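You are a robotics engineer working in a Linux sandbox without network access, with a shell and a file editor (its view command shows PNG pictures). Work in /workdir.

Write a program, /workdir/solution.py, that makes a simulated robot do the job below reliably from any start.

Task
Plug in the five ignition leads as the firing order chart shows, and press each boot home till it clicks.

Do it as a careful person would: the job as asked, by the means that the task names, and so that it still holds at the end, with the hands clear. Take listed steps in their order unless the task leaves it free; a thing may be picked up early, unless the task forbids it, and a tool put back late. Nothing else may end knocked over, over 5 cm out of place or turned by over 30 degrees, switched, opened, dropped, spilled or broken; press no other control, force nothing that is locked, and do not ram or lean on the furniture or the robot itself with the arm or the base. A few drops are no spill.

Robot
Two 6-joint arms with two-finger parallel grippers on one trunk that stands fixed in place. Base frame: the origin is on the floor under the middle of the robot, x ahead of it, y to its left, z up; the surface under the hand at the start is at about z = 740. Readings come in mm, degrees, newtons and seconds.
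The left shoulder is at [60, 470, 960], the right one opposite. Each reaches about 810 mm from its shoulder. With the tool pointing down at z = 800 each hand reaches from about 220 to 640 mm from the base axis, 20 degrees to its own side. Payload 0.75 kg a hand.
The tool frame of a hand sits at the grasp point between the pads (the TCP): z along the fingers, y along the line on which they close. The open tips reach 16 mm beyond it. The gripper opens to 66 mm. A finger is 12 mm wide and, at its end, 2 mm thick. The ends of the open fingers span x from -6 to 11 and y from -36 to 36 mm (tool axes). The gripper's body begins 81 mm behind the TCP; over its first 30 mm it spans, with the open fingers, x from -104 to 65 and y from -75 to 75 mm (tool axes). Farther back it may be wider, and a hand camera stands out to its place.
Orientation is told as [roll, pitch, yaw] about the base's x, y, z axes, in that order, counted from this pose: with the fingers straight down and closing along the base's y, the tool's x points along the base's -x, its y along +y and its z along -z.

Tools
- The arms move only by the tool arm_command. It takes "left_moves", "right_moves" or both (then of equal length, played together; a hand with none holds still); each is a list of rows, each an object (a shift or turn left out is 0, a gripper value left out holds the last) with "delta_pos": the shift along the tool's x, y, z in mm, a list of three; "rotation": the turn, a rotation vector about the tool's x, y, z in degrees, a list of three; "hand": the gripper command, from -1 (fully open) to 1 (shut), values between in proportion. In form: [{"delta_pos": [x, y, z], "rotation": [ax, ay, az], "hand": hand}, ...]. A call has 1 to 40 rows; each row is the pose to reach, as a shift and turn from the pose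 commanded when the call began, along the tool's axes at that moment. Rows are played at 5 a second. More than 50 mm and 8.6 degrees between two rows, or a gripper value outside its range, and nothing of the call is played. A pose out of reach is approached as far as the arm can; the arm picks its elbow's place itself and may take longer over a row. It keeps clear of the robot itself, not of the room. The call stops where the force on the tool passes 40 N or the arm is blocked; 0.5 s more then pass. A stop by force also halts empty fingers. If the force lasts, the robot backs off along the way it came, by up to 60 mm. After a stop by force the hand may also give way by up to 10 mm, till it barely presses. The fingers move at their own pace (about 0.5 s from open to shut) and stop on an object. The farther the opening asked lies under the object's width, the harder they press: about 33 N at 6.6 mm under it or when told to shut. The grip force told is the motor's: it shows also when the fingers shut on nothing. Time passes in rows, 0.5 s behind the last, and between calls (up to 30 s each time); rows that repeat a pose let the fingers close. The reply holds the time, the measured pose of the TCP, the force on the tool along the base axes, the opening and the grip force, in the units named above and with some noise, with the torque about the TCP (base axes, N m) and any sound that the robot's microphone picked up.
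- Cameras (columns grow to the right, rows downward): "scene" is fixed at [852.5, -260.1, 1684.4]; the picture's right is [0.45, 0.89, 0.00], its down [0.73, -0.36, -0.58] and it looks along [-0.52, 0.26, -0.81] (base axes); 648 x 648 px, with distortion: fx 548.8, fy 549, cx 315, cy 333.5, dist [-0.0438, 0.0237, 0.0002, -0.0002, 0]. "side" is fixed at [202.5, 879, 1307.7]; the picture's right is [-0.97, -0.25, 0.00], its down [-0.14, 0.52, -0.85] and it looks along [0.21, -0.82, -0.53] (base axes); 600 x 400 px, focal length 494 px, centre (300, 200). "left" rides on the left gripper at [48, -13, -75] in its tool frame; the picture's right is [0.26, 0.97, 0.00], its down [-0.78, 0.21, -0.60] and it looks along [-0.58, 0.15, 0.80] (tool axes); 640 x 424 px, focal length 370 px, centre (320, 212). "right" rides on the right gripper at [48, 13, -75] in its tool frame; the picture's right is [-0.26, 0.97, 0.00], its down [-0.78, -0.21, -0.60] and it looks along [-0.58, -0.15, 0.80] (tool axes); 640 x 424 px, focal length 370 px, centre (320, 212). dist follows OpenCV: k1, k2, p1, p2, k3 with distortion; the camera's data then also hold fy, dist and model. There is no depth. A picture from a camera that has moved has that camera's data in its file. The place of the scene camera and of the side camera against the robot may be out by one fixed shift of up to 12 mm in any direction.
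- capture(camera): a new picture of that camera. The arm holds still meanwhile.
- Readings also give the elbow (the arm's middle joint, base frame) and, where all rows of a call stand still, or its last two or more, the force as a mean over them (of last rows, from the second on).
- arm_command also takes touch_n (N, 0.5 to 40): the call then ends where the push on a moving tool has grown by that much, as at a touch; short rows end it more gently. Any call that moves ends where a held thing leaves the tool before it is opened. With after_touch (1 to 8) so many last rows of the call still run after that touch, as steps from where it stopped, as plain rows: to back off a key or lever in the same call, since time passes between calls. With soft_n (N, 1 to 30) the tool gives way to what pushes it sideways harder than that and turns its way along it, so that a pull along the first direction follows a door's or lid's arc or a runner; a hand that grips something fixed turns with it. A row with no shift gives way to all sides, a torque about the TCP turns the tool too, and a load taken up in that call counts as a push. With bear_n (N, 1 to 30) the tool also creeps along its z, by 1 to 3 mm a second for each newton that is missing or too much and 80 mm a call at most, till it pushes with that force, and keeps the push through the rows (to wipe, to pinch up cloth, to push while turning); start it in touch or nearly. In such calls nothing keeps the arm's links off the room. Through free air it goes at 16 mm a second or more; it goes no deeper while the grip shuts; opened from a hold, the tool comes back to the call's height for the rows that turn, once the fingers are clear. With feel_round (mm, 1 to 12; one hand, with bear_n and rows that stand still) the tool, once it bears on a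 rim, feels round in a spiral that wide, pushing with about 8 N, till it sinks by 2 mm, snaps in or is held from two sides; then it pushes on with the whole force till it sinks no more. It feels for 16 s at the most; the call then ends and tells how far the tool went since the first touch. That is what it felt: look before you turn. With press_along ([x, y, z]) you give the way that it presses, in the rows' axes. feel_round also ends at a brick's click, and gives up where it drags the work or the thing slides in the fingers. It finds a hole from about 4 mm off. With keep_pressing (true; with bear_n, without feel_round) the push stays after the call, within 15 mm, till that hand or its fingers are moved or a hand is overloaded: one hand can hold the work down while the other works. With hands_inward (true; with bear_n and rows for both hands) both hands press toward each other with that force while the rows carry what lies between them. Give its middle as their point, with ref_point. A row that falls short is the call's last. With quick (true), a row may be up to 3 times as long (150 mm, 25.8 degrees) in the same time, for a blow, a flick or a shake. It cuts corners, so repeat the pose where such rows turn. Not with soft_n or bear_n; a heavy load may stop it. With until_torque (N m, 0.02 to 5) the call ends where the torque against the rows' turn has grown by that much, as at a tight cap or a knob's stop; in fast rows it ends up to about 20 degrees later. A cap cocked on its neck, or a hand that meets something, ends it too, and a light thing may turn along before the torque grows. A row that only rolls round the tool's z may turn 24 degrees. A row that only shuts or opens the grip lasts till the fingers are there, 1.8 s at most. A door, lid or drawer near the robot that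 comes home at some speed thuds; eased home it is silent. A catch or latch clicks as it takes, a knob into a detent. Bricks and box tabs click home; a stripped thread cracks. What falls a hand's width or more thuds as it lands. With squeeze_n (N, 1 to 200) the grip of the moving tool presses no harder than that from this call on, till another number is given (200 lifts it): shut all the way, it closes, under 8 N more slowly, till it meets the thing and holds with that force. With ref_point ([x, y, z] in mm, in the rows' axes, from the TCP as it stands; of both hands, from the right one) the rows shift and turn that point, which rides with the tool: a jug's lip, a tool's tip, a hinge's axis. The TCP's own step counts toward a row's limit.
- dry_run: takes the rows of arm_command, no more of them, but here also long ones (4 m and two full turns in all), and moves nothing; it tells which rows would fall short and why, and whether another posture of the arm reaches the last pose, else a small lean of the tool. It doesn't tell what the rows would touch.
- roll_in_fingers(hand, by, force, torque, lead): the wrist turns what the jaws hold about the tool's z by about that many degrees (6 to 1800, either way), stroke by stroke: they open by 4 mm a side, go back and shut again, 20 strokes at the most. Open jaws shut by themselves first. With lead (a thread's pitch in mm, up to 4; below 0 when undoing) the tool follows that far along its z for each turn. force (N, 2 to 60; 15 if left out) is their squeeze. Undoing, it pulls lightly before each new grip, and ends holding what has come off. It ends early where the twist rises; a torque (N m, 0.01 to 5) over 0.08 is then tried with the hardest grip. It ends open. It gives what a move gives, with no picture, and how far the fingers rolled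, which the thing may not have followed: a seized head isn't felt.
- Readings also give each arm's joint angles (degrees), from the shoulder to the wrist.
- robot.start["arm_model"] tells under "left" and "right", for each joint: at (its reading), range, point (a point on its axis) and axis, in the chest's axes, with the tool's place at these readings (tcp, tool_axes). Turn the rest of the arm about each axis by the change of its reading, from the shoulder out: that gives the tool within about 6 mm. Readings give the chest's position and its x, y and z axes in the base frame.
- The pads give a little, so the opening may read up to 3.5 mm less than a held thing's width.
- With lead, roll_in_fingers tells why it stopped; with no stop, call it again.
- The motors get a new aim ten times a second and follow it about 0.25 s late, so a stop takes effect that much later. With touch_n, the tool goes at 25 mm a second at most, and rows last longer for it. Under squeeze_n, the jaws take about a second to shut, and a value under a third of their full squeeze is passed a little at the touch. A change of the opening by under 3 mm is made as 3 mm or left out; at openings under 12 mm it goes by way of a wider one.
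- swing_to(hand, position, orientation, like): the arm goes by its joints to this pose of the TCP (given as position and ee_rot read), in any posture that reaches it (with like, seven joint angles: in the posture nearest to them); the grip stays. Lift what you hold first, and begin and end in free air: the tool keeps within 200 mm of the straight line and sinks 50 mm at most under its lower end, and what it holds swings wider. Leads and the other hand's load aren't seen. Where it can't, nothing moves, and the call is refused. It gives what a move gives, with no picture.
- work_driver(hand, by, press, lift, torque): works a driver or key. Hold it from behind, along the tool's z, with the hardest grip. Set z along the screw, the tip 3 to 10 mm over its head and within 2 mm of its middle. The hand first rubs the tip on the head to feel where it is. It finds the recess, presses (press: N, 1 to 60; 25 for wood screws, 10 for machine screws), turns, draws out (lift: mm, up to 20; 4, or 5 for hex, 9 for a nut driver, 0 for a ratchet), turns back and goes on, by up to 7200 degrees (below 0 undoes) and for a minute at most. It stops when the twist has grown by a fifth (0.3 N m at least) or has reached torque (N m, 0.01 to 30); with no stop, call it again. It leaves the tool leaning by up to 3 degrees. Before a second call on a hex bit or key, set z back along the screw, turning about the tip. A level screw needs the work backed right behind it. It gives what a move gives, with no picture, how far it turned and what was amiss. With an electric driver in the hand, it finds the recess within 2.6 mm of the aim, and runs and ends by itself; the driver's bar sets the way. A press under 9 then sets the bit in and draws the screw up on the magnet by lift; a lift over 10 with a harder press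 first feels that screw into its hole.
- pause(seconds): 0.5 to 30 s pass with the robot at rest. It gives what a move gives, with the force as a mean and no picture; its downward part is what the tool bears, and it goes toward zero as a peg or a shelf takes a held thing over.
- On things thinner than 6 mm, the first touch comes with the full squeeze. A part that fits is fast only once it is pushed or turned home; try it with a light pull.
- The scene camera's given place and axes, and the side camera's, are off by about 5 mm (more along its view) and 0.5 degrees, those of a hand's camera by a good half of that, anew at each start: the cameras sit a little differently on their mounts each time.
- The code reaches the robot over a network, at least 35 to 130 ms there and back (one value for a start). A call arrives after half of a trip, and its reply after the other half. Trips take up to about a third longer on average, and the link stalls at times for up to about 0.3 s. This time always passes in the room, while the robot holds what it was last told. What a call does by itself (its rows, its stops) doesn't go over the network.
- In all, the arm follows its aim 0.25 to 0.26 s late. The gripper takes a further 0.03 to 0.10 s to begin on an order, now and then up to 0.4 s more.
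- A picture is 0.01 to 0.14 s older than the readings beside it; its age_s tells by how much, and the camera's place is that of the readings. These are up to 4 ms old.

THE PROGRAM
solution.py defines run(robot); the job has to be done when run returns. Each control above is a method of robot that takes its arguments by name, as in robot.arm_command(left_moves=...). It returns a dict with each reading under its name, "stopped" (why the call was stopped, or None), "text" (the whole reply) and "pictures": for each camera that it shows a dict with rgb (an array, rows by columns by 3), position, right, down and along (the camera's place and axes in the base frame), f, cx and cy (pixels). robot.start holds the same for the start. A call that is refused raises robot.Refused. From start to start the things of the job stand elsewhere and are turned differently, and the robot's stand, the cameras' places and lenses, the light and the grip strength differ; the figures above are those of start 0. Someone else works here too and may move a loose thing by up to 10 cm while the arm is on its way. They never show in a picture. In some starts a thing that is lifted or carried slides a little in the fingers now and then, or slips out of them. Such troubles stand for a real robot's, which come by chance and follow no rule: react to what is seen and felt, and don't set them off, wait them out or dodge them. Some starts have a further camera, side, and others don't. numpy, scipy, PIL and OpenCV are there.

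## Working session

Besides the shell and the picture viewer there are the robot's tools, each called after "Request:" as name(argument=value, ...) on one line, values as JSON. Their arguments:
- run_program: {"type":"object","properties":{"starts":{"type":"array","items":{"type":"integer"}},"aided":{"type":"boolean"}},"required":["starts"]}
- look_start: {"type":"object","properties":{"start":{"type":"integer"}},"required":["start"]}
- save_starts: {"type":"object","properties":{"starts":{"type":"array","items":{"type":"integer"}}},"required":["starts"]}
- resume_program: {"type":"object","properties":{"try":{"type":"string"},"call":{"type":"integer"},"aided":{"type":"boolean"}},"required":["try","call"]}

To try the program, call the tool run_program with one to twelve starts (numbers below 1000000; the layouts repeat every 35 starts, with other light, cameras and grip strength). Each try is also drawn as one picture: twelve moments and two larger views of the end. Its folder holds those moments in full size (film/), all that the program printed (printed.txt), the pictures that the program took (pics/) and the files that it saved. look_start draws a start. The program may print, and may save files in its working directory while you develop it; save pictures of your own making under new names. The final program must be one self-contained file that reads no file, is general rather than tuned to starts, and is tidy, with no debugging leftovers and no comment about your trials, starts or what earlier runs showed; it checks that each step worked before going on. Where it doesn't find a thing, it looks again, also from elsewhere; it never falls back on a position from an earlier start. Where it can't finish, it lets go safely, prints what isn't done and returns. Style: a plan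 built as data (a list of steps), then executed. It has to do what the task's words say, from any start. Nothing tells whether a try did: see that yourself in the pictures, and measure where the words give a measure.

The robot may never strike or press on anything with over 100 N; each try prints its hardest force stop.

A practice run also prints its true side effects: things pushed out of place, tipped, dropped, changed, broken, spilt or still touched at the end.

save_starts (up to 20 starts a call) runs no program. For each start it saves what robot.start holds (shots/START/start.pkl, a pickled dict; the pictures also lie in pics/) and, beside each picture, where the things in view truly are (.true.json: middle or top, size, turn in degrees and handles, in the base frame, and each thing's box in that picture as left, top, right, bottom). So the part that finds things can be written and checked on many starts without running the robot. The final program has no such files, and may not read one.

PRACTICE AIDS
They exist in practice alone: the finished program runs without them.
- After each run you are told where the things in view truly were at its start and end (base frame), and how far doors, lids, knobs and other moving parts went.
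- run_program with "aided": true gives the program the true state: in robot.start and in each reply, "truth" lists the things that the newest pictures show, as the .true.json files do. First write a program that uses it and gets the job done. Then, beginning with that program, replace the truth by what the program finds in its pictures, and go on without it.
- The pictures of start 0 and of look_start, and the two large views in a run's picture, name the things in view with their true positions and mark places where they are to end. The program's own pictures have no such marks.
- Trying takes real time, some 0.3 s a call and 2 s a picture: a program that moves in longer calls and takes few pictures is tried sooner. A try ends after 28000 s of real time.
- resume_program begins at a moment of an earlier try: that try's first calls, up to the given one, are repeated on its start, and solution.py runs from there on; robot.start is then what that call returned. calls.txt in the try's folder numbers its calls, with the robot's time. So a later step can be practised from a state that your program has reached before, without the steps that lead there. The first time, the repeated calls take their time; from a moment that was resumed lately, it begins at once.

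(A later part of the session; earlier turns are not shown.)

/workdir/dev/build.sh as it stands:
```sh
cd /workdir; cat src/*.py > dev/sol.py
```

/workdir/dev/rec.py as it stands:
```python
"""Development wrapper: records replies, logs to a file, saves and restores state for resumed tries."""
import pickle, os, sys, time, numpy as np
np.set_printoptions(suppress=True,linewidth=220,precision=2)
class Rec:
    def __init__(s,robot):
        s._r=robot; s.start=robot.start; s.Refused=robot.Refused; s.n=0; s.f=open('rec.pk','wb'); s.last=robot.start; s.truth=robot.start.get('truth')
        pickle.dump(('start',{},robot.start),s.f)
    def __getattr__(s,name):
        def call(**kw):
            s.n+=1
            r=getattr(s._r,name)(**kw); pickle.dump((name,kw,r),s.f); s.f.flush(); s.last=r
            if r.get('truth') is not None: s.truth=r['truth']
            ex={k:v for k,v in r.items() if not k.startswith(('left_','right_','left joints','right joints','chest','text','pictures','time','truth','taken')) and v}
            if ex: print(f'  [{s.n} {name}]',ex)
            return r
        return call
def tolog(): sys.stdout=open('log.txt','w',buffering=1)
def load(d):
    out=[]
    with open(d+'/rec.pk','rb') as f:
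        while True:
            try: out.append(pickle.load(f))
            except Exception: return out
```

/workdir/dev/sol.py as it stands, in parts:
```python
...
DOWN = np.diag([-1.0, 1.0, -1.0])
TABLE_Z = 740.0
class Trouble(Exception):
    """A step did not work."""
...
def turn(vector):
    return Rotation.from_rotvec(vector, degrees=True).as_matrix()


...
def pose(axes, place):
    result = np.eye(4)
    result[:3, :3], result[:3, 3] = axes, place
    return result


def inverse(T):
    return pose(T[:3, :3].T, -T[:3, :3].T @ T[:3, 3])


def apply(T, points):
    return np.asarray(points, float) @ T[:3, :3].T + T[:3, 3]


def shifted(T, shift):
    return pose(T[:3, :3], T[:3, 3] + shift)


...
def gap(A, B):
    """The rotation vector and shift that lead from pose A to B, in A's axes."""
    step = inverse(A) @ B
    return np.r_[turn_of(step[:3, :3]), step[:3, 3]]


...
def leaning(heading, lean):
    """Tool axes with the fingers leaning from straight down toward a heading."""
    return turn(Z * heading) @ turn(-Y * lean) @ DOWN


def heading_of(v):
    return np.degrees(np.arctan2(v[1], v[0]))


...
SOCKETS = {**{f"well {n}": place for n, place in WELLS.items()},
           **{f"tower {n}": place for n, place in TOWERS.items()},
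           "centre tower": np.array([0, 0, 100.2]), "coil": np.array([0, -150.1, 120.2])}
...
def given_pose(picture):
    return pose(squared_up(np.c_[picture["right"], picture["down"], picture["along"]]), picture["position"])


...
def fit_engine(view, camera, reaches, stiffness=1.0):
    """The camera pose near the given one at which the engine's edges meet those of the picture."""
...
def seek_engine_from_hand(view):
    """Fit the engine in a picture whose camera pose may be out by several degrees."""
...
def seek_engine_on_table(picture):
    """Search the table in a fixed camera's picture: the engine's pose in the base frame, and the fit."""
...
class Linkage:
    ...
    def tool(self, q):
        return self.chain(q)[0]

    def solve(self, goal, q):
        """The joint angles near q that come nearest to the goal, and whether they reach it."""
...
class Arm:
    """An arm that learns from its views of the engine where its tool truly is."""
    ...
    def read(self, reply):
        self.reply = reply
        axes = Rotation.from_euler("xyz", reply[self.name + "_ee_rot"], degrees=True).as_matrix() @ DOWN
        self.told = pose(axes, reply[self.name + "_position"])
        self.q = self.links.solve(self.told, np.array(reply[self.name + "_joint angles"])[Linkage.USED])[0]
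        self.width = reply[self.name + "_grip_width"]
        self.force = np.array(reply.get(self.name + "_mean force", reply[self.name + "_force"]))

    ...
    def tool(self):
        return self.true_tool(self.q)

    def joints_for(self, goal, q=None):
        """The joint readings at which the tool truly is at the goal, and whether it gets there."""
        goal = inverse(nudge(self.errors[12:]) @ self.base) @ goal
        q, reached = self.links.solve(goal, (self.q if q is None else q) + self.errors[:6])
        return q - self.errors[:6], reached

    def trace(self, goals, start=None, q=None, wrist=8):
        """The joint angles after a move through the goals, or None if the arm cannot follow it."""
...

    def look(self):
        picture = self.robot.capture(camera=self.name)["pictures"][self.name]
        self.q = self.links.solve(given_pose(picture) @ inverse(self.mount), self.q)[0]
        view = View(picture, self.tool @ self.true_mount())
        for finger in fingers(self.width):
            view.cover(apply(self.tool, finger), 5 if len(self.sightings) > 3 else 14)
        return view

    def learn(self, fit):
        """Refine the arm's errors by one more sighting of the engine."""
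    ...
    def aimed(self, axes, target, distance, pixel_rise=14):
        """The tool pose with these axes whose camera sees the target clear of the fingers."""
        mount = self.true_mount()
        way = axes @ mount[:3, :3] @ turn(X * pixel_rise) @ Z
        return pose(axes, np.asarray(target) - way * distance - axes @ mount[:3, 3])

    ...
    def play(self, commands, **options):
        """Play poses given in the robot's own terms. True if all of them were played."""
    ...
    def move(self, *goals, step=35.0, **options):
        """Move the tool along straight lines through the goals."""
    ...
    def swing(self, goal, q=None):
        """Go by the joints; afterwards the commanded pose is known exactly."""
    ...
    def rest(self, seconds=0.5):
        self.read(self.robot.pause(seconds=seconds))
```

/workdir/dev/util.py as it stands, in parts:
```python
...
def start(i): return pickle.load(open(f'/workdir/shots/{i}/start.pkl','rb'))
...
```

```bash
cd /workdir/src; cat > e_setup.py <<'E'
# ------------------------------------------------------- getting one's bearings

# heading (toward the arm's own side), lean, camera distance
BEARING_VIEWS = ((-45, 5, 290), (-100, 5, 250), (-90, 40, 260), (-45, 30, 215), (5, 45, 235), (25, 5, 230),
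                 (-30, -25, 220))


def park(arm):
    return arm.move(shifted(arm.tool, Z * max(0, 230 - arm.tool[2, 3])), parking_pose(arm))


def parking_pose(arm):
    return pose(DOWN, apply(arm.base, arm.links.points[1]) + [270, -40 * arm.side, 70])


def find_engine(robot, pictures):
    """The base frame's pose in the engine's frame, from the fixed cameras."""
    for name in ("scene", "side"):
        if name in pictures:
            place, fit = seek_engine_on_table(pictures[name])
            if fit.share > 0.3 and fit.count > 150:
                yaw = heading_of(place[:3, 0])
                return inverse(pose(turn(Z * yaw), [*place[:2, 3], TABLE_Z]))
    return None


def calibrate(arm):
    """Look at the engine from several sides to learn the arm's errors."""
    target = np.array([30, 10 if arm.side > 0 else -95, 70])
    for heading, lean, distance in BEARING_VIEWS:
        goals = (arm.aimed(leaning(arm.side * heading, lean + more), target, distance) for more in range(0, 45, 5))
        goal = next((T for T in goals if T[2, 3] > 150 and arm.trace([T], wrist=-90) is not None), None)
        if goal is None:
            continue
        arm.move(goal)
        arm.rest()
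        if not arm.sightings:
            arm.measure_mount()
        view = arm.look()
        fit = fit_engine(view, view.pose, (6, 4, 3, 2)) if len(arm.sightings) > 3 else seek_engine_from_hand(view)
        print(arm.name, heading, lean, gap(view.pose, fit.pose), round(fit.count), round(fit.share, 2))
        if fit.share > 0.33 and fit.count > 70:
            arm.learn(fit)
    print(arm.errors)
    if len(arm.sightings) < 4:
        raise Trouble(f"the {arm.name} hand's camera does not find the engine")


E
python3 - <<'E'
s=open('d_arm.py').read()
s=s.replace('''    def look(self):''','''    def measure_mount(self):
        """Note where the camera is said to sit on the tool; the arm must be at rest."""
        self.mount = inverse(self.told) @ given_pose(self.robot.capture(camera=self.name)["pictures"][self.name])

    def look(self):''')
open('d_arm.py','w').write(s)
E
sh ../dev/build.sh; cd ..; cat > solution.py <<'E'
import sys; sys.path.insert(0,'/workdir/dev')
from sol import *
import rec,pickle
def run(robot):
    rec.tolog(); robot=rec.Rec(robot)
    base=find_engine(robot,robot.start['pictures']); print(base[:3,3])
    arms=[Arm(robot,h,base) for h in('left','right')]
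    for a in arms[::-1]: a.swing(parking_pose(a))
    for a in arms[::-1]:
        calibrate(a); park(a)
    print('CALL',robot.n)
    pickle.dump([dict(a.__dict__,robot=None) for a in arms],open('state.pk','wb'))
    for a,hd,s in((arms[0],-15,'centre tower'),(arms[1],80,'well 3')):
        G=pose(leaning(hd,48),SOCKETS[s]+80*Z); a.move(shifted(G,40*Z),G)
        def show(tag,G):
            qc=a.links.solve(a.command,a.q)[0]
            print(f'{tag:8s} miss',(a.tool[:3,3]-G[:3,3]).round(1),'q',a.q,'lag',qc-a.q,'F',a.force)
        show('in',G)
        for d in [-Z]*6+[Z]*6+[X]*4+[-X]*4+[Y]*4+[-Y]*4:
            G=shifted(G,3*d); a.move(G); show(str(d.astype(int)),G)
        a.rest(2); show('rest',G)
        for rep in range(4):
            G=shifted(G,np.random.uniform(-5,5,3))
            q=a.joints_for(G)[0]; amp=np.array([.5,1,1,.5,.5,.8])
            a.play([a.links.tool(q+amp*k) for k in(1,1,-.8,-.8,.6,.6,-.4,-.4,.2,.2,0)]); show('dither',G)
        park(a)
E
```

```text
(no output)
```

Request:
run_program(starts=[0])

```text
start 0: the program ran to its end; ended at 149 s after 112 calls; force stops 0; side effects: none; picture: runs/006_start0/film.png
truly, at the start (base frame, mm): red ignition lead middle [517.0, 479.0, 744.0]; red short boot middle [402.0, 426.0, 748.0], turned 126.0 degrees; red long boot middle [423.0, 377.0, 749.0], turned 126.0 degrees; red ignition lead middle [437.0, 321.0, 744.0]; red short boot middle [319.0, 277.0, 748.0], turned 122.0 degrees; red long boot middle [337.0, 226.0, 749.0], turned 122.0 degrees; red ignition lead middle [495.0, -293.0, 744.0]; red short boot middle [395.0, -216.0, 748.0], turned 65.0 degrees; red long boot middle [362.0, -258.0, 749.0], turned 65.0 degrees; red ignition lead middle [371.0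, -294.0, 746.0]; red short boot middle [243.0, -269.0, 748.0], turned 113.0 degrees; red long boot middle [253.0, -321.0, 749.0], turned 113.0 degrees; black ignition lead middle [228.0, 72.0, 744.0]; black short boot middle [225.0, 229.0, 748.0], turned 1.0 degrees; black short boot middle [231.0, -85.0, 748.0], turned -179.0 degrees
truly, at the end (base frame, mm): red ignition lead middle [517.0, 479.0, 744.0]; red short boot middle [402.0, 426.0, 748.0], turned 126.0 degrees; red long boot middle [423.0, 377.0, 749.0], turned 126.0 degrees; red ignition lead middle [437.0, 321.0, 744.0]; red short boot middle [319.0, 277.0, 748.0], turned 122.0 degrees; red long boot middle [337.0, 226.0, 749.0], turned 122.0 degrees; red ignition lead middle [495.0, -293.0, 744.0]; red short boot middle [395.0, -216.0, 748.0], turned 65.0 degrees; red long boot middle [362.0, -258.0, 749.0], turned 65.0 degrees; red ignition lead middle [371.0, -294.0, 746.0]; red short boot middle [243.0, -269.0, 748.0], turned 113.0 degrees; red long boot middle [253.0, -321.0, 749.0], turned 113.0 degrees; black ignition lead middle [228.0, 72.0, 744.0]; black short boot middle [225.0, 229.0, 748.0], turned 1.0 degrees; black short boot middle [231.0, -85.0, 748.0], turned -179.0 degrees
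```

```bash
cd /workdir; ls runs; cut -c1-170 runs/006_start0/log.txt | sed 's/ q \[.*\] lag/ lag/' | awk 'NR<56 || NR>=56 && (NR<66 || /dither|rest/)'; sed -n '20p;55p' runs/006_start0/log.txt
```

```text
003_start0
004_start0
005_start1
005_start20
005_start5
006_start0
[-406.46  -67.89 -740.  ]
right -45 5 [ 0.68  4.55  2.34 -4.77  8.19 -1.83] 324 0.5
right -100 5 [-0.13 -0.03 -0.05 -2.88 -1.05  0.53] 262 0.43
right -90 40 [-0.23 -0.42 -0.76  3.34 -1.05  0.85] 264 0.41
right -45 30 [ 0.15  0.17  0.16 -1.23  1.07  0.14] 218 0.44
right 25 5 [ 0.35 -0.29  0.03  0.1   1.15  0.25] 206 0.52
right -30 -25 [ 0.29 -0.14  0.34  0.62 -0.01 -0.16] 257 0.49
[-1.65 -0.09 -0.29  4.83 -1.02 -3.16  0.28  0.05  0.03 -3.39 -1.22 -0.42  0.15  0.19 -0.2   0.75  2.73  3.98]
left -45 5 [ 0.01  0.18 -3.92  8.39  4.97 -5.09] 345 0.57
left -100 5 [ 0.33  0.43  0.19  2.35 -0.91 -0.93] 370 0.52
left -90 40 [ 0.37 -0.02 -0.43  0.07 -0.43 -0.77] 339 0.51
left -45 30 [ 0.07 -0.08 -0.03  0.48 -0.13  0.07] 238 0.48
left 25 5 [ 0.22  0.13 -0.09 -0.39  0.63 -0.43] 251 0.55
left -30 -25 [ 0.15  0.07 -0.02 -0.35  0.42  0.12] 228 0.49
[-0.51 -0.24  0.42  1.76 -1.25  2.57  0.37 -0.03 -0.04  0.11 -2.1  -4.1  -0.06  0.07 -0.11  7.62  7.38  5.38]
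CALL 42
in       miss [ 1.   2.4 -3.9] lag [ 0.18 -0.41  0.12 -0.59 -0.37  0.64] F [ 0.4 -1.7  3.9]
[ 0  0 -1] miss [ 0.1  1.4 -4.3] lag [ 0.13 -0.41  0.1  -0.75 -0.12  0.73] F [ 0.1 -1.8  4.6]
[ 0  0 -1] miss [ 0.2  1.1 -4.1] lag [ 0.16 -0.39  0.13 -0.82 -0.03  0.83] F [ 1.1 -1.3  3.8]
[ 0  0 -1] miss [ 0.2  1.4 -3.9] lag [ 0.14 -0.38  0.16 -0.9  -0.16  0.89] F [ 0.4 -1.4  3.1]
[ 0  0 -1] miss [ 0.2  1.2 -3.9] lag [ 0.15 -0.38  0.16 -0.9  -0.09  0.97] F [ 0.6 -1.7  3.3]
[ 0  0 -1] miss [ 0.6  1.6 -4.5] lag [ 0.17 -0.49  0.22 -0.9  -0.2   0.81] F [ 1.  -1.9  2.8]
[ 0  0 -1] miss [ 0.6  1.1 -4.3] lag [ 0.16 -0.51  0.3  -0.98 -0.17  0.97] F [ 0.3 -2.1  3.5]
[0 0 1]  miss [ 0.2  1.3 -7.8] lag [ 0.14 -0.86  0.16 -0.56 -0.02  0.23] F [ 0.2 -0.6  1.2]
[0 0 1]  miss [ -0.4   2.4 -11.6] lag [ 0.15 -1.15 -0.09 -0.4   0.07 -0.02] F [ 3.5 -1.9 -0.3]
[0 0 1]  miss [ -1.1   3.2 -15.2] lag [ 0.15 -1.43 -0.24 -0.47  0.14  0.17] F [ 2.  -3.2 -4.4]
[0 0 1]  miss [ -1.5   4.2 -19. ] lag [ 0.16 -1.77 -0.35 -0.55  0.11  0.17] F [ 1.6 -3.6 -5.7]
[0 0 1]  miss [ -1.6   4.3 -19.1] lag [ 0.14 -1.74 -0.48 -0.27  0.14 -0.13] F [ 3.  -4.5 -4.8]
[0 0 1]  miss [ -1.9   5.  -20.8] lag [ 0.18 -1.82 -0.6  -0.47  0.18  0.19] F [ 1.2 -0.9 -6.8]
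[1 0 0]  miss [ -5.    4.8 -20.6] lag [-0.2  -1.59 -0.95 -0.3  -0.02 -0.06] F [-1.9  1.2 -5.7]
[1 0 0]  miss [ -5.9   4.7 -19.5] lag [-0.33 -1.39 -1.07 -0.22 -0.12 -0.24] F [-2.5  2.4 -4.9]
[1 0 0]  miss [ -5.8   3.9 -17. ] lag [-0.32 -1.11 -1.05 -0.24  0.01 -0.22] F [-2.9  4.9 -2.5]
[1 0 0]  miss [ -6.    3.7 -15.3] lag [-0.37 -0.93 -1.04 -0.28 -0.08 -0.18] F [-2.7  4.5 -1.9]
[-1  0  0] miss [ -2.9   3.7 -15.1] lag [-0.03 -1.18 -0.57 -0.53  0.    0.3 ] F [ 0.   0.6 -1.6]
[-1  0  0] miss [ -0.    3.9 -15.1] lag [ 0.3  -1.38 -0.27 -0.52  0.14  0.41] F [ 2.1 -3.2 -1.1]
[-1  0  0] miss [  0.3   3.2 -15.8] lag [ 0.29 -1.57 -0.1  -0.52  0.15  0.39] F [ 4.4 -8.1 -1.8]
[-1  0  0] miss [  0.5   2.4 -16.2] lag [ 0.27 -1.77  0.18 -0.77  0.04  0.77] F [ 5.7 -8.1 -3. ]
[0 1 0]  miss [ -0.8   2.  -17. ] lag [ 0.11 -1.82  0.11 -0.77 -0.    0.81] F [  5.1 -10.5  -2.2]
[0 1 0]  miss [ -2.3   0.9 -17.4] lag [-0.13 -1.9   0.13 -0.72 -0.09  0.64] F [  3.6 -10.4  -2. ]
[0 1 0]  miss [ -3.3  -0.  -16.6] lag [-0.27 -1.8   0.07 -0.61 -0.05  0.53] F [ 3.6 -9.3 -2.8]
[0 1 0]  miss [ -3.5   0.5 -16.3] lag [-0.26 -1.69 -0.06 -0.58 -0.03  0.5 ] F [ 4.  -9.7 -2.1]
[ 0 -1  0] miss [ -3.5   3.8 -16.3] lag [-0.07 -1.26 -0.75 -0.27  0.15  0.17] F [-0.7  1.  -2.5]
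[ 0 -1  0] miss [ -2.6   6.1 -14.8] lag [ 0.13 -0.92 -1.02 -0.25  0.1  -0.02] F [-2.   5.4 -1.3]
[ 0 -1  0] miss [ -0.7   6.4 -10.7] lag [ 0.35 -0.51 -0.89 -0.45  0.12  0.09] F [-3.   8.5  0. ]
[ 0 -1  0] miss [-1.   6.5 -9.7] lag [ 0.33 -0.33 -1.02 -0.34  0.2   0.01] F [-4.2  8.7  1.2]
rest     miss [-0.9  6.  -9.4] lag [ 0.32 -0.37 -0.88 -0.46  0.14  0.15] F [-3.65  8.47  0.56]
dither   miss [ -2.7   4.2 -13.9] lag [-0.04 -1.02 -0.72 -0.12 -0.06  0.06] F [-0.5  1.8 -0.4]
dither   miss [ -3.4   4.5 -15.2] lag [-0.06 -1.06 -0.84 -0.27  0.01  0.03] F [ 0.7 -0.8 -0.4]
dither   miss [ -2.2   6.1 -15.5] lag [ 0.04 -1.08 -0.93 -0.01 -0.21 -0.24] F [-1.5  4.8 -1.9]
dither   miss [ -2.1   2.2 -12.9] lag [-0.07 -1.12 -0.36 -0.24 -0.04  0.21] F [ 1.6 -2.1  0.1]
in       miss [ 0.1 -2.9 -7.5] lag [ 0.11 -0.5  -0.1   0.86 -0.01 -0.56] F [2.  1.2 2.4]
[ 0  0 -1] miss [ 0.4 -2.1 -7. ] lag [ 0.08 -0.55  0.    0.68  0.09 -0.43] F [2.6 1.8 3.2]
[ 0  0 -1] miss [-0.4 -1.7 -6.7] lag [ 0.11 -0.59  0.09  0.48 -0.27 -0.23] F [2.7 1.  3.4]
[ 0  0 -1] miss [-0.7 -1.9 -6.4] lag [ 0.08 -0.48 -0.04  0.52 -0.18 -0.21] F [2.8 1.9 2.5]
[ 0  0 -1] miss [-0.2 -1.8 -6.3] lag [ 0.12 -0.54  0.04  0.41 -0.2  -0.2 ] F [2.  1.7 3.1]
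[ 0  0 -1] miss [-0.3 -1.9 -6.2] lag [ 0.11 -0.49  0.    0.46 -0.17 -0.26] F [2.7 2.1 3.7]
[ 0  0 -1] miss [-0.3 -1.9 -6.4] lag [ 0.11 -0.58  0.17  0.68 -0.31 -0.48] F [2.3 2.2 3.7]
[0 0 1]  miss [-0.6 -2.  -9.7] lag [ 0.08 -0.79 -0.13  0.24  0.08  0.02] F [2.4 1.5 1.6]
[0 0 1]  miss [ -1.5  -2.2 -13.4] lag [ 0.07 -1.07 -0.27  0.09  0.11  0.35] F [ 4.7  2.2 -0.2]
[0 0 1]  miss [ -2.5  -2.9 -17. ] lag [ 0.09 -1.33 -0.39  0.08 -0.01  0.43] F [ 1.1  0.7 -1.1]
[0 0 1]  miss [ -3.   -3.4 -20.6] lag [ 0.12 -1.61 -0.53 -0.06  0.02  0.63] F [ 3.   2.1 -2.5]
[0 0 1]  miss [ -4.3  -4.  -24.5] lag [ 0.11 -1.88 -0.66  0.06 -0.12  0.52] F [ 0.7 -0.5 -3.3]
[0 0 1]  miss [ -5.4  -4.2 -27.7] lag [ 0.1  -2.14 -0.7   0.09 -0.29  0.42] F [-2.4 -2.4 -4.8]
[1 0 0]  miss [ -6.4  -2.4 -23.2] lag [-0.09 -1.67 -0.78  0.03 -0.24  0.46] F [-5.7 -3.4 -3.2]
[1 0 0]  miss [ -7.   -1.2 -18.9] lag [-0.3  -1.12 -0.97  0.31  0.01  0.1 ] F [-7.3 -5.7  0.3]
rest     miss [ -4.3  -0.3 -23.2] lag [-0.24 -2.14  0.16  0.67 -0.24 -0.53] F [10.45  7.98 -2.79]
dither   miss [ -3.9  -2.5 -19.6] lag [ 0.   -1.57 -0.28  0.48 -0.33 -0.24] F [ 0.3  1.  -1.6]
dither   miss [ -5.2  -2.8 -20.6] lag [-0.13 -1.29 -0.91  0.41  0.2   0.13] F [-0.5 -0.8 -2.4]
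dither   miss [ -4.5  -2.  -19.8] lag [-0.08 -1.47 -0.52  0.21 -0.07 -0.14] F [ 2.5  2.  -0.7]
dither   miss [ -4.8  -2.6 -19.8] lag [-0.07 -1.39 -0.62  0.36 -0.11 -0.12] F [-5.1 -2.5 -0.7]
[ 0  0 -1] miss [ 0.2  1.4 -3.9] q [ 62.68  24.3  100.61 -65.35  38.6   91.33] lag [ 0.14 -0.38  0.16 -0.9  -0.16  0.89] F [ 0.4 -1.4  3.1]
[ 0  0 -1] miss [-0.2 -1.8 -6.3] q [ 35.16  42.05  73.87  48.58  42.66 -77.58] lag [ 0.12 -0.54  0.04  0.41 -0.2  -0.2 ] F [2.  1.7 3.1]
```

```bash
cd /workdir; ls; ls dev src runs; cat src/a_geom.py src/b_shapes.py
```

```text
dev
pics
runs
shots
solution.py
src
start0
v
dev:
__pycache__
ba0.py
build.sh
edge0.py
eng.pkl
kin0.py
kin1.py
lag.py
lib.py
rec.py
res0.pkl
res1.pkl
sc0.py
sol.py
t1.py
t2.py
t3.py
tri0.py
util.py

runs:
003_start0
004_start0
005_start1
005_start20
005_start5
006_start0

src:
a_geom.py
b_shapes.py
c_view.py
d_arm.py
e_setup.py
"""Plug in five ignition leads as the firing order chart shows.

All places are in the engine's frame (mm, degrees): the origin is on the table
under the distributor's centre tower, the axes are those of the robot's base.
"""
from collections import namedtuple

import cv2
import numpy as np
from scipy import ndimage
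from scipy.spatial import cKDTree
from scipy.spatial.transform import Rotation

# ------------------------------------------------------------------ geometry

X, Y, Z = np.eye(3)
DOWN = np.diag([-1.0, 1.0, -1.0])
TABLE_Z = 740.0


class Trouble(Exception):
    """A step did not work."""


def norm(v):
    return np.linalg.norm(v, axis=-1)


def unit(v):
    v = np.asarray(v, float)
    return v / np.maximum(norm(v), 1e-9)[..., None]


def turn(vector):
    return Rotation.from_rotvec(vector, degrees=True).as_matrix()


def turn_of(matrix):
    return Rotation.from_matrix(matrix).as_rotvec(degrees=True)


def pose(axes, place):
    result = np.eye(4)
    result[:3, :3], result[:3, 3] = axes, place
    return result


def inverse(T):
    return pose(T[:3, :3].T, -T[:3, :3].T @ T[:3, 3])


def apply(T, points):
    return np.asarray(points, float) @ T[:3, :3].T + T[:3, 3]


def shifted(T, shift):
    return pose(T[:3, :3], T[:3, 3] + shift)


def nudge(x):
    """The pose given by a rotation vector and a shift."""
    return pose(turn(x[:3]), x[3:])


def gap(A, B):
    """The rotation vector and shift that lead from pose A to B, in A's axes."""
    step = inverse(A) @ B
    return np.r_[turn_of(step[:3, :3]), step[:3, 3]]


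def squared_up(axes):
    u, _, v = np.linalg.svd(axes)
    return u @ v


def leaning(heading, lean):
    """Tool axes with the fingers leaning from straight down toward a heading."""
    return turn(Z * heading) @ turn(-Y * lean) @ DOWN


def heading_of(v):
    return np.degrees(np.arctan2(v[1], v[0]))


def angle_between(a, b):
    return np.degrees(np.arccos(np.clip(unit(a) @ unit(b), -1, 1)))


def between(A, B, step=35.0, angle=6.0):
    """Poses along the straight way from A to B, without A."""
    w = turn_of(A[:3, :3].T @ B[:3, :3])
    shift = B[:3, 3] - A[:3, 3]
    n = int(max(1, np.ceil(norm(shift) / step), np.ceil(norm(w) / angle)))
    return [pose(A[:3, :3] @ turn(w * k / n), A[:3, 3] + shift * k / n) for k in range(1, n + 1)]


def slopes(function, x, step=0.01):
    """A function's value and Jacobian."""
    value = function(x)
    return value, np.array([(function(x + step * e) - value) / step for e in np.eye(len(x))]).T


# -------------------------------------------------------------------- shapes

def circle(centre, axis, radius, spacing=2.5):
    """Points and tangents of a circle."""
    u = unit(np.cross(axis, [0.3, 0.5, 0.8]))
    v = np.cross(axis, u)
    t = np.linspace(0, 2 * np.pi, int(np.clip(6.3 * radius / spacing, 12, 60)), endpoint=False)[:, None]
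    return centre + radius * (np.cos(t) * u + np.sin(t) * v), np.cos(t) * v - np.sin(t) * u


def segment(a, b, count):
    t = (np.arange(count)[:, None] + 0.5) / count
    return a + t * (b - a), np.tile(unit(b - a), (count, 1))


def joined(parts):
    return tuple(np.concatenate(column) for column in zip(*parts))


def rectangle(centre, u, v, count):
    corners = np.array(centre) + [u + v, v - u, -u - v, u - v]
    return joined(segment(corners[k - 1], corners[k], count) for k in range(4))


class Cone(namedtuple("Cone", "origin axis r0 h0 r1 h1")):
    """A cut cone or cylinder, with radius r0 at height h0 along its axis and r1 at h1."""

    def flanks(self, eye, count):
        """Points and tangents of the two outline edges that are seen from eye."""
        height = (eye - self.origin) @ self.axis
        out = eye - self.origin - height * self.axis
        u = unit(out)
        v = np.cross(self.axis, u)
        cos = np.clip((self.r0 + self.taper * (height - self.h0)) / max(norm(out), 1e-6), -1, 1)
        ends = [[self.origin + h * self.axis + r * (cos * u + side * np.sqrt(1 - cos ** 2) * v)
                 for r, h in ((self.r0, self.h0), (self.r1, self.h1))] for side in (1, -1)]
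        return joined([segment(*ends[0], count), segment(*ends[1][::-1], count)])

    @property
    def taper(self):
        return (self.r1 - self.r0) / (self.h1 - self.h0)

    def hides(self, points, ways):
        """Which of the rays that start at points run through this cone."""
        p = points - self.origin
        h, dh = p @ self.axis, ways @ self.axis
        dh = np.where(np.abs(dh) < 1e-6, 1e-6, dh)
        ta, tb = (self.h0 + 0.1 - h) / dh, (self.h1 - 0.1 - h) / dh
        first, last = np.maximum(np.minimum(ta, tb), 0.5), np.maximum(ta, tb)
        r, dr = self.r0 - 0.25 + self.taper * (h - self.h0), self.taper * dh
        a = 1 - dh ** 2 - dr ** 2
        b = (p * ways).sum(1) - h * dh - r * dr
        c = (p * p).sum(1) - h ** 2 - r ** 2
        nearest = np.clip(-b / np.where(np.abs(a) < 1e-9, 1e-9, a), first, last)
        return (first < last) & (np.min([(a * t + 2 * b) * t + c for t in (first, last, nearest)], axis=0) < 0)

    def distance(self, points):
        p = points - self.origin
        h = p @ self.axis
        inside = np.clip(h, self.h0, self.h1)
        out = norm(p - h[:, None] * self.axis) - self.r0 - self.taper * (inside - self.h0)
        return np.hypot(np.maximum(out, 0), h - inside)


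class Box(namedtuple("Box", "low high")):
    def hides(self, points, ways):
        ways = np.where(np.abs(ways) < 1e-6, 1e-6, ways)
        ta, tb = (np.add(self.low, 0.2) - points) / ways, (np.subtract(self.high, 0.2) - points) / ways
        return np.maximum(np.minimum(ta, tb).max(1), 0.5) < np.maximum(ta, tb).min(1)

    def distance(self, points):
        return norm(points - np.clip(points, self.low, self.high))


def turned(origin, axis, *profile):
    """The cones of a turned part, from its (radius, height) pairs."""
    return [Cone(np.array(origin, float), axis, *a, *b) for a, b in zip(profile, profile[1:]) if b[1] > a[1]]


def hidden(points, eye, solids):
    ways = unit(eye - points)
    return np.any([solid.hides(points, ways) for solid in solids], axis=0)


# ---------------------------------------------------------------- the engine

WELLS = {n: np.array([109.6, 67.4 - 85 * (n - 1), 80]) for n in (1, 2, 3, 4)}
FIRING_ORDER = (1, 3, 4, 2)
# As on the chart, the towers follow the firing order clockwise from the yellow one.
TOWERS = {n: turn(-90 * k * Z) @ [-26.15, 26.15, 100.2] for k, n in enumerate(FIRING_ORDER)}
SOCKETS = {**{f"well {n}": place for n, place in WELLS.items()},
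           **{f"tower {n}": place for n, place in TOWERS.items()},
           "centre tower": np.array([0, 0, 100.2]), "coil": np.array([0, -150.1, 120.2])}


class Engine:
    """The engine's solids and the edges that show in pictures."""

    def __init__(self):
        coil = SOCKETS["coil"] * [1, 1, 0]
        self.outlined = (turned((0, 0, 0), Z, (49.9, 39.2), (49.9, 53.3), (51.9, 53.3), (49.2, 80))
                         + turned(coil, Z, (26.9, 12), (26.9, 89.1), (10.4, 101.4))
                         + turned((-0.6, 0, 37.9), Y, (18.5, 69.6), (18.5, 82.5))
                         + turned((139.1, 0, 67.4), Y, (12.6, -222), (12.6, 102))
                         + turned((0, 102.3, 67.4), X, (12.6, 80), (12.6, 139))
                         + turned((0, -222.3, 67.4), X, (12.6, 80), (12.6, 139)))
        self.solids = (turned((0, 0, 0), Z, (25, 12), (25, 39.2))
                       + turned((79.9, 0, 67.4), Y, (12.6, -222), (12.6, 102))
                       + [Box((80, -222, 0), (139, 102, 80)), Box((67.5, -231, 0), (151.5, 111, 68)),
                          Box((-63.9, -255.6, 0), (164.9, 134.4, 12.3))])
        edges = [circle(Z * h, Z, r) for r, h in ((49.2, 80), (51.9, 53.3), (49.9, 39.2))]
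        edges += [circle(coil + Z * h, Z, 26.9, 5) for h in (33.3, 53.2, 89.1)]
        edges += [circle(np.array([-0.6, y, 37.9]), Y, 18.5, 6) for y in (69.6, 82.5)]
        edges.append(rectangle((50.5, -60.6, 12.3), 114.4 * X, 195 * Y, 30))
        mouths = []
        for name, top in SOCKETS.items():
            if name.startswith("well"):
                mouths.append(circle(top, Z, 6.4))
                edges += [circle(top, Z, 16.3, 5), rectangle(top + [-11.8, -31, 0], 12.3 * X, 10.2 * Y, 4),
                          rectangle((67.3, top[1], 52.8), 11.1 * Z, 11.2 * Y, 4)]
            else:
                r, foot = 10 if name == "tower 1" else 9.5, top[2] - (18.8 if name == "coil" else 20.2)
                mouths.append(circle(top, Z, 3.7))
                edges += [circle(top * [1, 1, 0] + Z * h, Z, r, 4) for h in (foot, top[2] - 2.3)]
                side, chamfer = turned(top * [1, 1, 0], Z, (r, foot), (r, top[2] - 2.3), (r - 2.3, top[2]))
                self.outlined.append(side)
                self.solids.append(chamfer)
        self.solids += self.outlined
        self.mouths, self.edges = joined(mouths), joined(edges)

    def outline(self, eye):
        """Points and tangents of the edges seen from eye, and which of them are dark inside."""
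        flanks = [cone.flanks(eye, int(np.clip((cone.h1 - cone.h0) / 4.5, 3, 24))) for cone in self.outlined]
        points, tangents = joined([self.mouths, self.edges] + flanks)
        seen = ~hidden(points, eye, self.solids)
        return points[seen], tangents[seen], (np.arange(len(points)) < len(self.mouths[0]))[seen]

    def distance(self, points):
        return np.min([solid.distance(points) for solid in self.solids], axis=0)


ENGINE = Engine()
```

```bash
cd /workdir; cat src/c_view.py
```

```text
# ------------------------------------------------------------------ pictures

def given_pose(picture):
    return pose(squared_up(np.c_[picture["right"], picture["down"], picture["along"]]), picture["position"])


class View:
    """A picture, with its camera's pose in the engine's frame."""

    def __init__(self, picture, camera):
        self.pose = camera
        self.rgb = np.ascontiguousarray(picture["rgb"])
        self.focal = np.array([picture["f"], picture.get("fy", picture["f"])])
        self.centre = np.array([picture["cx"], picture["cy"]]) - 0.5
        self.distortion = np.array(picture.get("dist", np.zeros(5)), float)
        self.covered = np.zeros(self.rgb.shape[:2], np.uint8)
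        soft = cv2.GaussianBlur(self.rgb.astype(np.float32), (0, 0), 0.7)
        total = soft.sum(2) + 40
        # brightness, redness, yellowness
        self.tones = np.dstack([np.log(total), 4 * (soft[..., 0] - soft[..., 1]) / total,
                                4 * (soft[..., 1] - soft[..., 2]) / total])

    @property
    def eye(self):
        return self.pose[:3, 3]

    def project(self, points, camera=None):
        local = apply(inverse(self.pose if camera is None else camera), points)
        flat = local[..., :2] / np.maximum(local[..., 2:], 1.0)
        r2 = np.minimum((flat ** 2).sum(-1, keepdims=True), 2.0)
        k1, k2, _, _, k3 = self.distortion
        return flat * (1 + r2 * (k1 + r2 * (k2 + r2 * k3))) * self.focal + self.centre

    def rays(self, pixels):
        bent = flat = (np.asarray(pixels, float) - self.centre) / self.focal
        k1, k2, _, _, k3 = self.distortion
        for _ in range(4):
            r2 = (flat ** 2).sum(-1, keepdims=True)
            flat = bent / (1 + r2 * (k1 + r2 * (k2 + r2 * k3)))
        return unit(np.concatenate([flat, np.ones_like(flat[..., :1])], -1) @ self.pose[:3, :3].T)

    def on_level(self, pixels, z):
        """Where the rays of these pixels meet the level z."""
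        rays = self.rays(pixels)
        return self.eye + rays * (z - self.eye[2]) / np.minimum(rays[..., 2:], -1e-3)

    def shows(self, pixels, border=3):
        """Which pixels lie in the picture and are not covered."""
        size = np.array(self.covered.shape[::-1])
        u, v = np.moveaxis(np.clip(np.round(pixels), 0, size - 1).astype(int), -1, 0)
        return ((pixels > border) & (pixels < size - 1 - border)).all(-1) & (self.covered[v, u] == 0)

    def cover(self, points, margin=4):
        """Mark the convex body round these points as standing in the way."""
        hull = cv2.convexHull(np.clip(self.project(points), -5000, 5000).astype(np.int32))
        cv2.fillConvexPoly(self.covered, hull, 1)
        cv2.polylines(self.covered, [hull], True, 1, 2 * margin)

    def sample(self, pixels, image=None):
        flat = np.asarray(pixels, np.float32).reshape(-1, 2)
        image = self.tones if image is None else image
        padded = np.pad(flat, ((0, -len(flat) % 256), (0, 0))).reshape(-1, 256, 2)
        values = cv2.remap(image, padded, None, cv2.INTER_LINEAR, borderMode=cv2.BORDER_REPLICATE)
        return values.reshape(-1, *image.shape[2:])[:len(flat)].reshape(*np.shape(pixels)[:-1], *image.shape[2:])

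    def edge_pixels(self, points, tangents, camera=None):
        """Pixels and normals of model edges; a circle's normals point outward."""
        pixels = self.project(points, camera)
        along = unit(self.project(points + 0.1 * tangents, camera) - pixels)
        return pixels, np.c_[-along[:, 1], along[:, 0]]

    def nearest_edges(self, pixels, normals, reach, strength):
        """Seek along each normal for an edge: its pixel and how much to trust it."""
        steps = np.arange(-reach - 0.5, reach + 0.75, 0.5)
        lines = pixels[:, None] + steps[:, None] * normals[:, None]
        tones = np.mean([self.sample(lines + k * normals[:, None, ::-1] * [1, -1]) for k in (-1, 0, 1)], axis=0)
        rise, steps = strength(tones[:, 2:] - tones[:, :-2]), steps[1:-1]
        peaks = (rise[:, 1:-1] >= rise[:, 2:]) & (rise[:, 1:-1] > rise[:, :-2])
        merit = peaks * np.sqrt(np.maximum(rise[:, 1:-1], 0)) * np.exp(-1.4 * (steps[1:-1] / reach) ** 2)
        best = merit.argmax(1) + 1
        a, b, c = (rise[np.arange(len(rise)), best + k] for k in (-1, 0, 1))
        offset = steps[best] + 0.25 * np.clip((a - c) / np.minimum(a - 2 * b + c, -1e-9), -1, 1)
        return pixels + offset[:, None] * normals, np.clip((b - 0.012) / 0.05, 0, 1) * (merit.max(1) > 0)

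    def edge_maps(self, blur):
        """How strongly an edge runs through each pixel, for eight directions of its normal."""
        gx, gy = cv2.Sobel(self.tones, -1, 1, 0) / 8, cv2.Sobel(self.tones, -1, 0, 1) / 8
        across = [np.minimum(norm(gx * np.float32(np.cos(a)) + gy * np.float32(np.sin(a))) / 0.08, 1)
                  for a in np.arange(8) * np.pi / 8]
        return np.array([cv2.GaussianBlur(across[k] - 0.7 * across[k - 4], (0, 0), blur) * (self.covered == 0)
                         for k in range(8)])


def direction_bins(normals):
    return np.round(np.arctan2(normals[:, 1], normals[:, 0]) * 8 / np.pi).astype(int) % 8


EngineFit = namedtuple("EngineFit", "pose information count share")


def fit_engine(view, camera, reaches, stiffness=1.0):
    """The camera pose near the given one at which the engine's edges meet those of the picture."""
    prior, x = np.diag([0.5, 0.5, 0.5, 0.05, 0.05, 0.05]) * stiffness, np.zeros(6)
    for reach in reaches:
        now = camera @ nudge(x)
        points, tangents, dark = ENGINE.outline(now[:3, 3])
        pixels, normals = view.edge_pixels(points, tangents, now)
        seen = view.shows(pixels)
        if seen.sum() < 30:
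            return EngineFit(camera, np.zeros((6, 6)), 0, 0)
        points, normals, dark = points[seen], normals[seen], dark[seen]
        found, trust = view.nearest_edges(pixels[seen], normals, reach,
                                          lambda g: np.where(dark[:, None], g[..., 0], norm(g)))
        for _ in range(3):
            miss, J = slopes(lambda v: ((view.project(points, camera @ nudge(v)) - found) * normals).sum(1), x)
            weight = trust / (1 + (miss / max(0.6, reach / 4)) ** 2) ** 2
            information = J.T @ (weight[:, None] * J)
            x = x - np.linalg.solve(information + prior, J.T @ (weight * miss) + prior @ x)
    return EngineFit(camera @ nudge(x), information, weight.sum(), weight.mean())


def seek_engine_from_hand(view):
    """Fit the engine in a picture whose camera pose may be out by several degrees."""
    maps, guesses = np.pad(view.edge_maps(2.0), ((0, 0), (70, 70), (70, 70))), []
    for roll in (-9, -6, -3, 0, 3, 6, 9):
        for depth in (-15, 0, 15):
            camera = view.pose @ nudge([0, 0, roll, 0, 0, depth])
            pixels, normals = view.edge_pixels(*ENGINE.outline(camera[:3, 3])[:2], camera)
            seen = view.shows(pixels)
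            votes = np.zeros((141, 141), np.float32)
            for (u, v), k in zip(pixels[seen].astype(int), direction_bins(normals[seen])):
                votes += maps[k, v:v + 141, u:u + 141]
            dv, du = np.degrees((np.array(np.unravel_index(votes.argmax(), votes.shape)) - 70) / view.focal / 1.1)
            guesses.append((votes.max(), camera @ nudge([dv, -du, 0, 0, 0, 0])))
    guesses.sort(key=lambda guess: -guess[0])
    return max((fit_engine(view, camera, (10, 7, 5, 3, 2, 2)) for _, camera in guesses[:4]), key=lambda f: f.count)


def seek_engine_on_table(picture):
    """Search the table in a fixed camera's picture: the engine's pose in the base frame, and the fit."""
    view = View(picture, given_pose(picture))
    maps, best = view.edge_maps(1.2), (-np.inf, None)
    size = np.array(maps.shape[:0:-1])
    places = np.mgrid[250:600:4, -250:300:4, TABLE_Z:TABLE_Z + 1].reshape(3, -1).T
    for yaw in (0, -4, 4, -8, 8):
        middle = pose(turn(Z * yaw), places.mean(0))
        points, tangents, _ = ENGINE.outline(apply(inverse(middle), view.eye))
        points, tangents = points[::3] @ middle[:3, :3].T, tangents[::3] @ middle[:3, :3].T
        bins = direction_bins(view.edge_pixels(points + middle[:3, 3], tangents)[1])
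        votes = np.zeros(len(places))
        for point, k in zip(points, bins):
            u, v = np.clip(np.round(view.project(places + point)), 0, size - 1).astype(int).T
            votes += maps[k, v, u] / len(points)
        if votes.max() > best[0]:
            best = votes.max(), pose(middle[:3, :3], places[votes.argmax()])
    fit = fit_engine(view, inverse(best[1]) @ view.pose, (4, 3, 2, 2))
    return view.pose @ inverse(fit.pose), fit
```

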